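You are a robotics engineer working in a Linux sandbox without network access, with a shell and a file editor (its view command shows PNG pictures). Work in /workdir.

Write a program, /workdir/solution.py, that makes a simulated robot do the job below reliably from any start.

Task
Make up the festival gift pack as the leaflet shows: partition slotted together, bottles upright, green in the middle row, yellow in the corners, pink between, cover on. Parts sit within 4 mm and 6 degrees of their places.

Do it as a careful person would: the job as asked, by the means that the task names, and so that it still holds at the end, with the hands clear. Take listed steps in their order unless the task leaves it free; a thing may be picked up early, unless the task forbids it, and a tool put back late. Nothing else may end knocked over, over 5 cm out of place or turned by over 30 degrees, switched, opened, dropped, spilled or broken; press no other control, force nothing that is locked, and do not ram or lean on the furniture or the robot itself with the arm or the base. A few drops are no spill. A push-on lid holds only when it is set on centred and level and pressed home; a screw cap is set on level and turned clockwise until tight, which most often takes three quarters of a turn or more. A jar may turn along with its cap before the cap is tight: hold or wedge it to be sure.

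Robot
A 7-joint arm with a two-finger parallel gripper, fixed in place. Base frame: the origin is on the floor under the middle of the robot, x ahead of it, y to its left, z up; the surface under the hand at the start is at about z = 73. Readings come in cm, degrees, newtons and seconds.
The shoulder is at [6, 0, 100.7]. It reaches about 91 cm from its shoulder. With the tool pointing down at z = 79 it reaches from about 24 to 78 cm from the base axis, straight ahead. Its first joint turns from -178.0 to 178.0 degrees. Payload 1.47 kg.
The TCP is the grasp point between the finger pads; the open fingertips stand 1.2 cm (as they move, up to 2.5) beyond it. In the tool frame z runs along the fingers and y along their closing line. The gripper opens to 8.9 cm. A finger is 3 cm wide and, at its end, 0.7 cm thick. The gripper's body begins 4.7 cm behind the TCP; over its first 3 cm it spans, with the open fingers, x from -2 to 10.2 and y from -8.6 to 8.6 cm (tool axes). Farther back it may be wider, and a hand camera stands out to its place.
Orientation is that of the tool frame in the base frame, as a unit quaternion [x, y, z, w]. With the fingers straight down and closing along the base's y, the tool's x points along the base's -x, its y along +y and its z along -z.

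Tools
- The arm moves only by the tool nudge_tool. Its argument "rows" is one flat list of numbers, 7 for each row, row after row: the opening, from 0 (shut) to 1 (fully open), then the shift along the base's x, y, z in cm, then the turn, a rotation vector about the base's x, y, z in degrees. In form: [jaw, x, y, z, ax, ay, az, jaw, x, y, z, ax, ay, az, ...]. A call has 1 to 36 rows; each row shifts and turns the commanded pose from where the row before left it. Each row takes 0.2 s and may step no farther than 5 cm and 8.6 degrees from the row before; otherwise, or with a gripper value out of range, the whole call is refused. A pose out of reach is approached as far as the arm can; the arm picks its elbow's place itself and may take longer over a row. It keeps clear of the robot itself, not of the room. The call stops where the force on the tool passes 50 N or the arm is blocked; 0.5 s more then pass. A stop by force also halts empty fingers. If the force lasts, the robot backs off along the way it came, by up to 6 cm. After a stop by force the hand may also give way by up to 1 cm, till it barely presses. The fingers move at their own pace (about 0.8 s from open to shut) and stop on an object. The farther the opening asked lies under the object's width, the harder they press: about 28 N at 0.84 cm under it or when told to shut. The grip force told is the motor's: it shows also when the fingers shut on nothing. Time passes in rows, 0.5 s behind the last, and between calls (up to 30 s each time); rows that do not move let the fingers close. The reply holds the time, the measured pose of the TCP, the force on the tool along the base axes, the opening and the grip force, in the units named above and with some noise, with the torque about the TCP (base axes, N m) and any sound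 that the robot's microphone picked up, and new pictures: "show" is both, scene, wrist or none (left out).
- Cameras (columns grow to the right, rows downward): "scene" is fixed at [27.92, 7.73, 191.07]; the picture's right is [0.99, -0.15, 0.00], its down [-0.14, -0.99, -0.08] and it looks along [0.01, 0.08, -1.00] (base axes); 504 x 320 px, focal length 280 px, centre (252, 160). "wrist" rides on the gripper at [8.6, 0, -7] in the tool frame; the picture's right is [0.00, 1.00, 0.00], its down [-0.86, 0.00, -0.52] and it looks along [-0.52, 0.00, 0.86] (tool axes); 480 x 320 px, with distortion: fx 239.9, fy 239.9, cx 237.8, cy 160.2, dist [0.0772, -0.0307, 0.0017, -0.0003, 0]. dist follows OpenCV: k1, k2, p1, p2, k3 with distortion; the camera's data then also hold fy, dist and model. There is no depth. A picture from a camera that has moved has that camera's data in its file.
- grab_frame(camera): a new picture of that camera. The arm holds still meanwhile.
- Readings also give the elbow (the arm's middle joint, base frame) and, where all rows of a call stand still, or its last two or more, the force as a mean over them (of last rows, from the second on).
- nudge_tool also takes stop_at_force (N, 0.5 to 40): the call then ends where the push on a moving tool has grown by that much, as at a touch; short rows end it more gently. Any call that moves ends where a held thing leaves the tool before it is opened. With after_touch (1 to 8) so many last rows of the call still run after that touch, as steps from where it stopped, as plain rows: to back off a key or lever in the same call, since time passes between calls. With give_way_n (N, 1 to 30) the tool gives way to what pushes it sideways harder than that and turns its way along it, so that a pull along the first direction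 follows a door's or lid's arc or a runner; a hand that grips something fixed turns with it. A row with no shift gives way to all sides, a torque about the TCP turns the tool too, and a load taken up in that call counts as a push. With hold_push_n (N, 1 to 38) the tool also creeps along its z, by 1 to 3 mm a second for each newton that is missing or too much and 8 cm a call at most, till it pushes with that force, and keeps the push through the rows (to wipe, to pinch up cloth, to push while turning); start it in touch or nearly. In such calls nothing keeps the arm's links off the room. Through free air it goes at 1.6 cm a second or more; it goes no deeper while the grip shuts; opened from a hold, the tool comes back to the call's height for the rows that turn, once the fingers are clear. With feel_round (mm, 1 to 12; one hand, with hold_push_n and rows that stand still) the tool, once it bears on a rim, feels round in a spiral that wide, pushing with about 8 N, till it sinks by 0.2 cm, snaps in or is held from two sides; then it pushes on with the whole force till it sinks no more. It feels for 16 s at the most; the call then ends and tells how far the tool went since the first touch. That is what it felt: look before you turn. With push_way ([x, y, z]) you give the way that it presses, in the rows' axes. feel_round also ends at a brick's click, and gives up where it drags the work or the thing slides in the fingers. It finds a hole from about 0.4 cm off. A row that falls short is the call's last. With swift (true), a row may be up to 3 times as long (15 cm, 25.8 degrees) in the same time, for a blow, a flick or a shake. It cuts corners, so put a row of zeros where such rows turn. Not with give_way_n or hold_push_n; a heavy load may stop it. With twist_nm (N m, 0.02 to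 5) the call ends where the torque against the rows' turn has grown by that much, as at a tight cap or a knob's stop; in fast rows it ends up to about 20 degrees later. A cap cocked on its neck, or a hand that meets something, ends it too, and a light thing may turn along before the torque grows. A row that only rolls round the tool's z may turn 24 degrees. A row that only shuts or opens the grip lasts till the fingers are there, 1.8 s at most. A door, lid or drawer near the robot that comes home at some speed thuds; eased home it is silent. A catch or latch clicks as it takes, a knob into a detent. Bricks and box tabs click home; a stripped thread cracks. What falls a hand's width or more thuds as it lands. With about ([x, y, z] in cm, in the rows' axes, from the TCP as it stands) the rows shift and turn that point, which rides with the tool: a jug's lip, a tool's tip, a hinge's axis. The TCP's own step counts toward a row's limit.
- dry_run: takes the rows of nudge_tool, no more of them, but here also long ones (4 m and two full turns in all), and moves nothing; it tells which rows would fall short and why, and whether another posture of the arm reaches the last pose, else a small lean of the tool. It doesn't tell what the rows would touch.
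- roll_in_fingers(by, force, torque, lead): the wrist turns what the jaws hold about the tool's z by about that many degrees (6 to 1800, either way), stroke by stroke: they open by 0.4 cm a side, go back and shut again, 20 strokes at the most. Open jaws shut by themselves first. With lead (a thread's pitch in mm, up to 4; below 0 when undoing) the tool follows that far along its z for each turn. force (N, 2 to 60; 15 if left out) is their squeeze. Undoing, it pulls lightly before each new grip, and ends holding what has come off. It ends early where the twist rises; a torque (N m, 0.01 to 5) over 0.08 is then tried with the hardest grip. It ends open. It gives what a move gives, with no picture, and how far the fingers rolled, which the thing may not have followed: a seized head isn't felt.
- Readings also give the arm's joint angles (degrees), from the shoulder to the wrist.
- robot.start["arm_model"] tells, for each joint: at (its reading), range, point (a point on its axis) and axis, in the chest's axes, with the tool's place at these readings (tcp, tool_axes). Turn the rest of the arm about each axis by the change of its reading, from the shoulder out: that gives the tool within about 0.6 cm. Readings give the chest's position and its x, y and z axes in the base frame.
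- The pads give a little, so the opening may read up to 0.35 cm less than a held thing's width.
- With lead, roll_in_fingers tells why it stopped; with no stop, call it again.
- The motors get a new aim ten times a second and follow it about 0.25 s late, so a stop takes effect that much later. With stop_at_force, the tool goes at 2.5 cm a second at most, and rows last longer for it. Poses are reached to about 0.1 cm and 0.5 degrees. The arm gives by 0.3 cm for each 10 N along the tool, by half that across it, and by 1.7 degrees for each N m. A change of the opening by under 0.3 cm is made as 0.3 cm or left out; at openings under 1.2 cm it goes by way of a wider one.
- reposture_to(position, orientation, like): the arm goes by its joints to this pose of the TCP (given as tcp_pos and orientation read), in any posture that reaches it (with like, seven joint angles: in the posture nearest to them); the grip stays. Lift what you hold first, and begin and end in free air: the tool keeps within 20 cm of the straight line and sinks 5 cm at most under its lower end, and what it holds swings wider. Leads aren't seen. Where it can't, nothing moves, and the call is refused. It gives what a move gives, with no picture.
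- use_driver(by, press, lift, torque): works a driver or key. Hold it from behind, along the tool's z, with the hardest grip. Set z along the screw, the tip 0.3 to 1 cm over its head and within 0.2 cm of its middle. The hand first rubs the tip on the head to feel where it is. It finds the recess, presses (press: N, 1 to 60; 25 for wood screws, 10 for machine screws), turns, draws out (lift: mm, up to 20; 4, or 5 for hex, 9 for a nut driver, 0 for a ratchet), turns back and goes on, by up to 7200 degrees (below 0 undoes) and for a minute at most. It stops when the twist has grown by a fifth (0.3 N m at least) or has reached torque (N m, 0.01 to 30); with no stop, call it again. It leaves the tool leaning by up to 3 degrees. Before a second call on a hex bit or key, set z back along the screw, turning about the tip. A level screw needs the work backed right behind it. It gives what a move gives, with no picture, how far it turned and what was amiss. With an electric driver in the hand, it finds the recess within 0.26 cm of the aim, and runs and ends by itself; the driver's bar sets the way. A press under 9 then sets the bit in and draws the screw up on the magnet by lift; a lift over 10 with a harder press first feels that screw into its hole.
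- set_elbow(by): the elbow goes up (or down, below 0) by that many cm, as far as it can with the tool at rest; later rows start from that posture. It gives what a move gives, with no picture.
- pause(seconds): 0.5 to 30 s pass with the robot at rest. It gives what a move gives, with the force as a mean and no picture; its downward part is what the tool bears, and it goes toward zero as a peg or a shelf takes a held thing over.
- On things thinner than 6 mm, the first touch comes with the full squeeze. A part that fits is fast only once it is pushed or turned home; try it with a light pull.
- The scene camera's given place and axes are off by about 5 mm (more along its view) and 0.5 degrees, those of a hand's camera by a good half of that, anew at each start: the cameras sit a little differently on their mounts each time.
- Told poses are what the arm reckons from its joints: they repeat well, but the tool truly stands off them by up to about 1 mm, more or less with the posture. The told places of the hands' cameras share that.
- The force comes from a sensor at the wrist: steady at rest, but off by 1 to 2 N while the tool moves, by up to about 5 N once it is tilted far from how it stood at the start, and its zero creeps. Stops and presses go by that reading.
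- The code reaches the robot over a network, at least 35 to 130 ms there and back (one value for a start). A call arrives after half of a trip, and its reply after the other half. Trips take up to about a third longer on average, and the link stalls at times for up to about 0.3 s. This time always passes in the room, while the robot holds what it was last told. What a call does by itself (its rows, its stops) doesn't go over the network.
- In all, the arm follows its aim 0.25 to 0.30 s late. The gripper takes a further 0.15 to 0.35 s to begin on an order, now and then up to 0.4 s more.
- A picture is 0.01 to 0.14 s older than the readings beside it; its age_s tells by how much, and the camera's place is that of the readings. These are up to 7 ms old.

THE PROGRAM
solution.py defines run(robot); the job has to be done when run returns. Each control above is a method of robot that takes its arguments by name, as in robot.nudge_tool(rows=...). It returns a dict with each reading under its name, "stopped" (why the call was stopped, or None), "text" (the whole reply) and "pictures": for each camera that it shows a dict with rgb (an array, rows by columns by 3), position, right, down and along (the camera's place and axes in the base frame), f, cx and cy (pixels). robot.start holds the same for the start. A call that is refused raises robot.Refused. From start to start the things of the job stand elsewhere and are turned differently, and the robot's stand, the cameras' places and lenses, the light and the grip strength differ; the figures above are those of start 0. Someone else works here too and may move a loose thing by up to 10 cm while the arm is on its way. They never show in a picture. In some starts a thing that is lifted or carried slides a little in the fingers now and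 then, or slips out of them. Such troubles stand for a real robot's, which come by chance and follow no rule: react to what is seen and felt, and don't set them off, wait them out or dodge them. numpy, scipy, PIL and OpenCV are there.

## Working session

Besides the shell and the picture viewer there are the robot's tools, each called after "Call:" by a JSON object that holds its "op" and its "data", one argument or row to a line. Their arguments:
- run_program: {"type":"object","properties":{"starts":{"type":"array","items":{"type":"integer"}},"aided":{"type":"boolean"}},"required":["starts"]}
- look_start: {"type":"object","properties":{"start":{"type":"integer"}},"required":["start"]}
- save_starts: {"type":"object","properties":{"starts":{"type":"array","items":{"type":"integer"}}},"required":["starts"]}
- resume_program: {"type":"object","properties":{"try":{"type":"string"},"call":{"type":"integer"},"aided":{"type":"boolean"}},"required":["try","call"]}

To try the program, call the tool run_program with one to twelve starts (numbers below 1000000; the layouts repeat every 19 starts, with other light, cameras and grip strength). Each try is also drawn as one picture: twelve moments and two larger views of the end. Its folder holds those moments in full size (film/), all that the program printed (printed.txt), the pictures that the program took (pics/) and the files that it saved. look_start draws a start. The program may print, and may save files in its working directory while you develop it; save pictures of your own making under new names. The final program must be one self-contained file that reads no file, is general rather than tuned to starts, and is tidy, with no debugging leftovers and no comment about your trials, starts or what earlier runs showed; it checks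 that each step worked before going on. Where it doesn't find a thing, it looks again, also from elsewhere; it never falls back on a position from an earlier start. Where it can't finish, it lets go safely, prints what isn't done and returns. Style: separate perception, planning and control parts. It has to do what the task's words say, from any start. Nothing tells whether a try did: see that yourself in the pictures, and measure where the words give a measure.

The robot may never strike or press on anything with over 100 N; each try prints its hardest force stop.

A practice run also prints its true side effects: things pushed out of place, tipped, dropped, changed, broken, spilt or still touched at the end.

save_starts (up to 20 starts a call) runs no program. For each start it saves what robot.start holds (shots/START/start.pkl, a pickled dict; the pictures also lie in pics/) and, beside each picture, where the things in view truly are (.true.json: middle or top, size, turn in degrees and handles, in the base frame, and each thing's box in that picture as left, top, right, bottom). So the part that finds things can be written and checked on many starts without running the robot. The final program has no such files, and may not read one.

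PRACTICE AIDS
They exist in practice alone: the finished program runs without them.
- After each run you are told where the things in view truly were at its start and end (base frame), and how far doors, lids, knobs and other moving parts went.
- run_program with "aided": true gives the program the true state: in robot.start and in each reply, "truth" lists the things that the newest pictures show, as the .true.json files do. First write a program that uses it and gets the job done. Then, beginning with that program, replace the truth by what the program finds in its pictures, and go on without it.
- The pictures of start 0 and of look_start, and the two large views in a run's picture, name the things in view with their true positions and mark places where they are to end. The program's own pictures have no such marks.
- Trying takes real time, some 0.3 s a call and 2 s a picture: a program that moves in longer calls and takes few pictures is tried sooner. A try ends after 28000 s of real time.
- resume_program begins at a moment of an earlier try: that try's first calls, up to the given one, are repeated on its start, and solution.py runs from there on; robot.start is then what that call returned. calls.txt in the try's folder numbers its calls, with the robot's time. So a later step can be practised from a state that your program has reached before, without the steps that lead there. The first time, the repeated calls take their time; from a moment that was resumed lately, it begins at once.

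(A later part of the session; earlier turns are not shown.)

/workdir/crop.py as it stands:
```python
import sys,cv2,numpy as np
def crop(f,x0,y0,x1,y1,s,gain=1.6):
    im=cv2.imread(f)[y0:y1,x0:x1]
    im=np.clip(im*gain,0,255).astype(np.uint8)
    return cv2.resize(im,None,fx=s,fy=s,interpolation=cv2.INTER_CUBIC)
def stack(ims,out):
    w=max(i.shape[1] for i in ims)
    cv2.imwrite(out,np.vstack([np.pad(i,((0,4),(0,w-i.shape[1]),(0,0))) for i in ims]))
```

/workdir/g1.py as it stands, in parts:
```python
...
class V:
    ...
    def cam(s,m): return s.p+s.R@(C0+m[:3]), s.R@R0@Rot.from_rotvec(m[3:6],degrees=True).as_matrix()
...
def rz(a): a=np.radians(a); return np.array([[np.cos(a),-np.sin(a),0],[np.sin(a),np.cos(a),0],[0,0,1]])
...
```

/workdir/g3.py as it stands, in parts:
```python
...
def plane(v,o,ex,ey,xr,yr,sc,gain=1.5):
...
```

View /workdir/v/a.png

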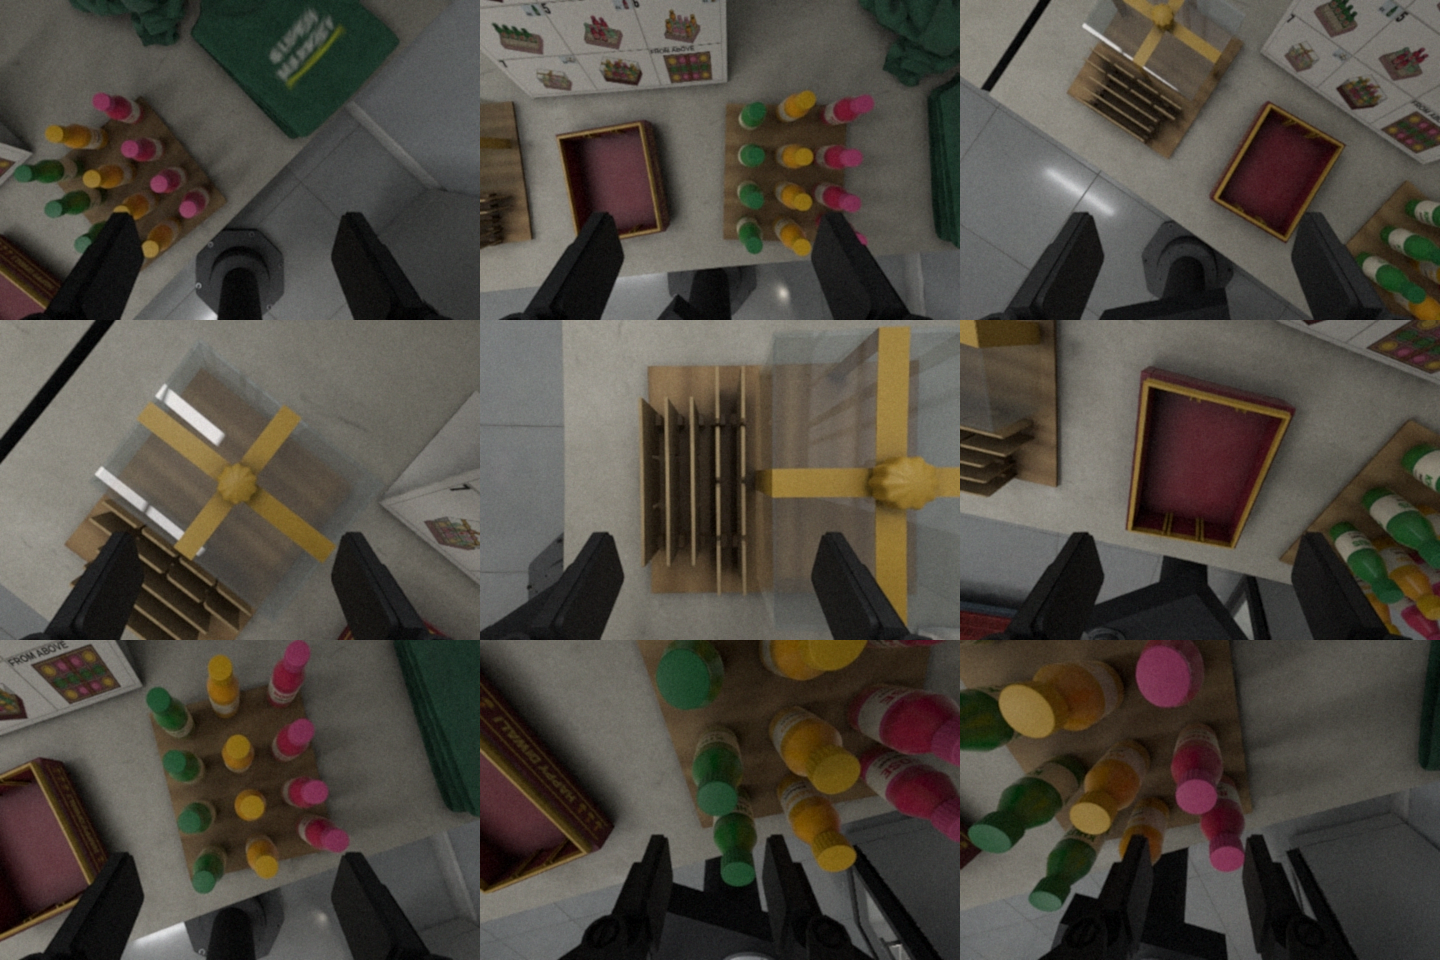

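View /workdir/v/b.png

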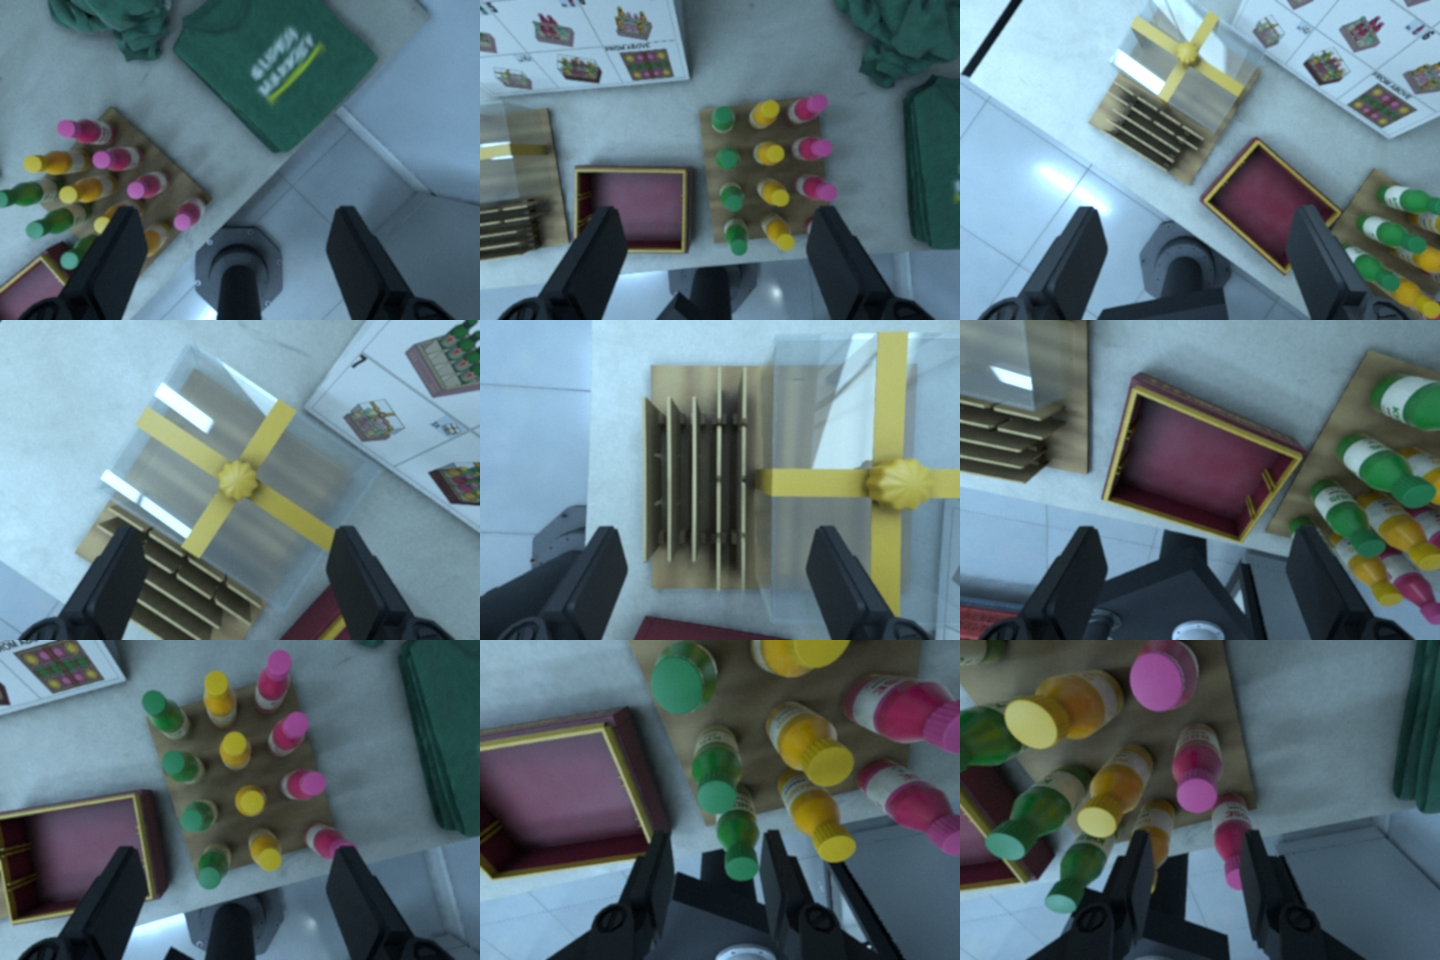

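```bash
cd /workdir && cat > t0.py <<'E'
import pickle,numpy as np
from scipy.spatial.transform import Rotation as Rot
np.set_printoptions(suppress=True,linewidth=200,precision=3)
for s in range(0,19,2):
    r=pickle.load(open(f'shots/{s}/start.pkl','rb')); p=r['pictures']['wrist']; R=Rot.from_quat(r['orientation']).as_matrix()
    m=r['arm_model']; pt=np.array(m['point'])
    print(s,R.T@(np.array(p['position'])-r['tcp_pos']),R.T@np.array(p['along']),round(p['f'],1),round(p.get('fy',0),1),round(p['cx'],1),round(p['cy'],1),np.array(p['dist']),r['chest position'],pt[1],np.linalg.norm(pt[3]-pt[1]).round(2),np.linalg.norm(pt[5]-pt[3]).round(2),r['tcp_pos'])
print(r['arm_model']); print({k:v for k,v in p.items() if k!='rgb'})
S=pickle.load(open('runs/006_start9/shots.pkl','rb'))
for n,r in S[:9]:
    p=r['pictures']['wrist']; R=Rot.from_quat(r['orientation']).as_matrix(); A=np.array([p['right'],p['down'],p['along']]).T
    print(r['orientation'],r['tcp_pos'],R.T@(np.array(p['position'])-r['tcp_pos']),Rot.from_matrix(R.T@A).as_rotvec(degrees=True),p.get('age_s'),r['joint angles'])
print(r['text'])
E
python t0.py
```

```text
0 [ 8.58 -0.08 -6.98] [-0.517  0.001  0.856] 239.9 239.9 237.8 160.2 [ 0.077 -0.031  0.002 -0.     0.   ] [0.01, -0.03, 100.69] [6. 0. 0.] 29.77 35.12 [41.83, 19.75, 105.31]
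2 [ 8.54  -0.033 -7.   ] [-0.516 -0.001  0.857] 239.9 239.9 237.8 160.2 [ 0.077 -0.031  0.002 -0.     0.   ] [-0.01, 0.01, 100.68] [6. 0. 0.] 29.77 35.12 [48.52, -20.86, 100.2]
4 [ 8.524  0.04  -6.953] [-0.518  0.     0.855] 239.9 239.9 237.8 160.2 [ 0.077 -0.031  0.002 -0.     0.   ] [-0.01, -0.0, 100.71] [6. 0. 0.] 29.76 35.12 [46.14, 3.04, 98.57]
6 [ 8.684  0.083 -6.963] [-0.518 -0.001  0.855] 239.9 239.9 237.8 160.2 [ 0.077 -0.031  0.002 -0.     0.   ] [0.0, 0.02, 100.68] [6. 0. 0.] 29.76 35.11 [12.05, 35.44, 99.02]
8 [ 8.66  -0.079 -6.96 ] [-0.516  0.     0.857] 239.9 239.9 237.8 160.2 [ 0.077 -0.031  0.002 -0.     0.   ] [0.01, 0.0, 100.7] [6. 0. 0.] 29.77 35.12 [36.6, 14.37, 109.34]
10 [ 8.59  0.07 -6.98] [-0.517 -0.     0.856] 239.9 239.9 237.8 160.2 [ 0.077 -0.031  0.002 -0.     0.   ] [0.0, -0.01, 100.69] [6. 0. 0.] 29.76 35.12 [28.97, 25.82, 102.56]
12 [ 8.72  -0.014 -6.97 ] [-0.516  0.002  0.856] 239.9 239.9 237.8 160.2 [ 0.077 -0.031  0.002 -0.     0.   ] [-0.02, -0.01, 100.69] [6. 0. 0.] 29.76 35.12 [43.74, 30.53, 99.66]
14 [ 8.704 -0.06  -6.973] [-0.517  0.     0.856] 239.9 239.9 237.8 160.2 [ 0.077 -0.031  0.002 -0.     0.   ] [0.01, -0.0, 100.69] [6. 0. 0.] 29.76 35.12 [46.29, -0.48, 100.46]
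16 [ 8.66  0.06 -6.95] [-0.516  0.001  0.856] 239.9 239.9 237.8 160.2 [ 0.077 -0.031  0.002 -0.     0.   ] [-0.01, -0.0, 100.69] [6. 0. 0.] 29.76 35.11 [42.13, 2.99, 103.87]
18 [ 8.71 -0.09 -6.95] [-0.517 -0.     0.856] 239.9 239.9 237.8 160.2 [ 0.077 -0.031  0.002 -0.     0.   ] [-0.01, 0.01, 100.7] [6. 0. 0.] 29.76 35.11 [40.58, 34.71, 107.89]
{'at': [43.54, 2.24, 1.6, 95.95, -0.05, 81.81, -134.88], 'range': [[-175.0, 175.0], [-116.0, 118.0], [-175.0, 175.0], [-3.0, 181.0], [-175.0, 175.0], [-95.0, 178.0], [-175.0, 175.0]], 'point': [[6.0, 0.0, 0.0], [6.0, 0.0, 0.0], [6.83, 0.79, 29.28], [10.53, 4.51, 29.07], [35.22, 29.32, 31.87], [35.22, 29.32, 31.87], [40.58, 34.71, 22.17]], 'axis': [[0.0, 0.0, 1.0], [-0.6889, 0.7249, 0.0], [0.0283, 0.0269, 0.9992], [-0.7088, 0.7054, 0.0011], [0.6981, 0.7017, -0.1424], [-0.7089, 0.7053, 0.0002], [-0.0001, 0.0002, -1.0]], 'slides': [False, False, False, False, False, False, False], 'tcp': [40.58, 34.71, 7.19], 'tool_axes': [[-1.0, -0.0004, 0.0001], [-0.0004, 1.0, 0.0002], [-0.0001, 0.0002, -1.0]]}
{'position': array([ 31.87,  34.62, 114.84]), 'right': array([0.001, 1.   , 0.001]), 'down': array([ 0.856, -0.001,  0.517]), 'along': array([ 0.517, -0.   , -0.856]), 'f': 239.9, 'cx': 237.8, 'cy': 160.2, 'fy': 239.9, 'dist': array([ 0.077, -0.031,  0.002, -0.   ,  0.   ]), 'model': 'radial', 'age_s': 0.028}
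[0.968, -0.003, 0.25, 0.002] [57.77, 0.0, 116.69] [ 8.664  0.016 -6.92 ] [-24.168 -24.364  87.48 ] 0.036 [-10.6, -13.7, 9.3, 109.4, 3.0, 55.0, -1.9]
[0.909, 0.33, 0.237, -0.088] [45.69, 33.2, 116.58] [ 8.633  0.083 -6.978] [-24.351 -24.391  87.584] 0.047 [52.5, -14.0, -11.0, 109.9, -3.7, 54.6, 2.7]
[0.739, 0.624, 0.196, -0.163] [14.87, 51.0, 116.68] [ 8.588  0.089 -6.972] [-24.503 -24.267  87.481] 0.024 [68.4, -14.0, 10.2, 110.0, 3.5, 54.4, -2.7]
[0.735, 0.631, 0.188, -0.163] [16.42, 69.21, 96.49] [ 8.617  0.065 -6.97 ] [-24.48  -24.338  87.535] 0.022 [71.2, 27.1, 12.1, 92.7, -9.5, 32.1, 6.2]
[0.347, 0.904, 0.089, -0.235] [10.57, 60.49, 91.59] [ 8.564  0.03  -7.022] [-24.521 -24.373  87.455] 0.02 [41.3, 25.5, 42.7, 107.5, 12.6, 38.5, -68.3]
[0.859, 0.513, 0.0, -0.001] [32.35, 48.9, 99.38] [ 8.658  0.065 -6.981] [-24.464 -24.299  87.534] 0.025 [59.9, 15.7, 2.0, 92.6, -0.5, 71.6, 0.3]
[0.936, 0.247, 0.243, -0.067] [46.26, 22.87, 105.72] [ 8.674  0.058 -6.953] [-24.376 -24.273  87.52 ] 0.025 [-3.0, -27.2, 28.8, 135.6, 22.5, 40.9, -16.6]
[0.967, 0.255, 0.002, 0.003] [43.94, 28.39, 94.06] [ 8.693  0.092 -6.989] [-24.387 -24.339  87.476] 0.025 [-7.6, 3.2, 45.2, 118.8, -3.1, 59.0, 9.5]
[0.967, 0.255, -0.002, -0.001] [55.46, 17.23, 94.02] [ 8.687  0.066 -6.959] [-24.336 -24.294  87.551] 0.036 [-14.1, 14.3, 36.4, 106.7, -9.3, 62.2, -3.7]
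time_s: 29.8
tcp_pos: [55.46, 17.23, 94.02]
orientation: [0.967, 0.255, -0.002, -0.001]
wrist_force: [0.3, -0.3, -0.2]
mean force: [0.53, -0.51, -0.14]
torque: [0.04, 0.05, 0.0]
finger_gap: 4.6
gripper_force: 0.2
joint angles: [-14.1, 14.3, 36.4, 106.7, -9.3, 62.2, -3.7]
elbow: [17.69, 0.32, 128.01]
joints allow a turn about the tool's z of: [180.0, -200.0]
chest position: [-0.01, -0.0, 100.69]
chest axes: [[1.0, 0.0, 0.0], [0.0, 1.0, 0.0], [0.0, 0.0, 1.0]]
```

```bash
mkdir -p /workdir/src && cd /workdir && cat > t1.py <<'E'
from g3 import *
from crop import stack
# side views of a bottle and the knob, for their profiles
d=[plane(VS[k],[49.2,1.7,0],rz(a)[:,0],[0,0,1],(-4,4),(73,88),45,1.8) for k,a in ((25,90),(26,0),(27,-45),(28,45))]
stack([np.hstack(d)],'v/a.png')
for k in (25,26,27,28): print(VS[k].cam(m)[0],VS[k].cam(m)[1][:,2])
E
python t1.py
```

```text
[ 58.578   7.9   117.635] [-0.085 -0.017 -0.996]
[ 70.977  10.069 111.553] [-0.506 -0.086 -0.858]
[ 66.242  17.65  109.898] [-0.364 -0.361 -0.859]
[ 65.704  -2.431 109.783] [-0.365  0.363 -0.857]
```

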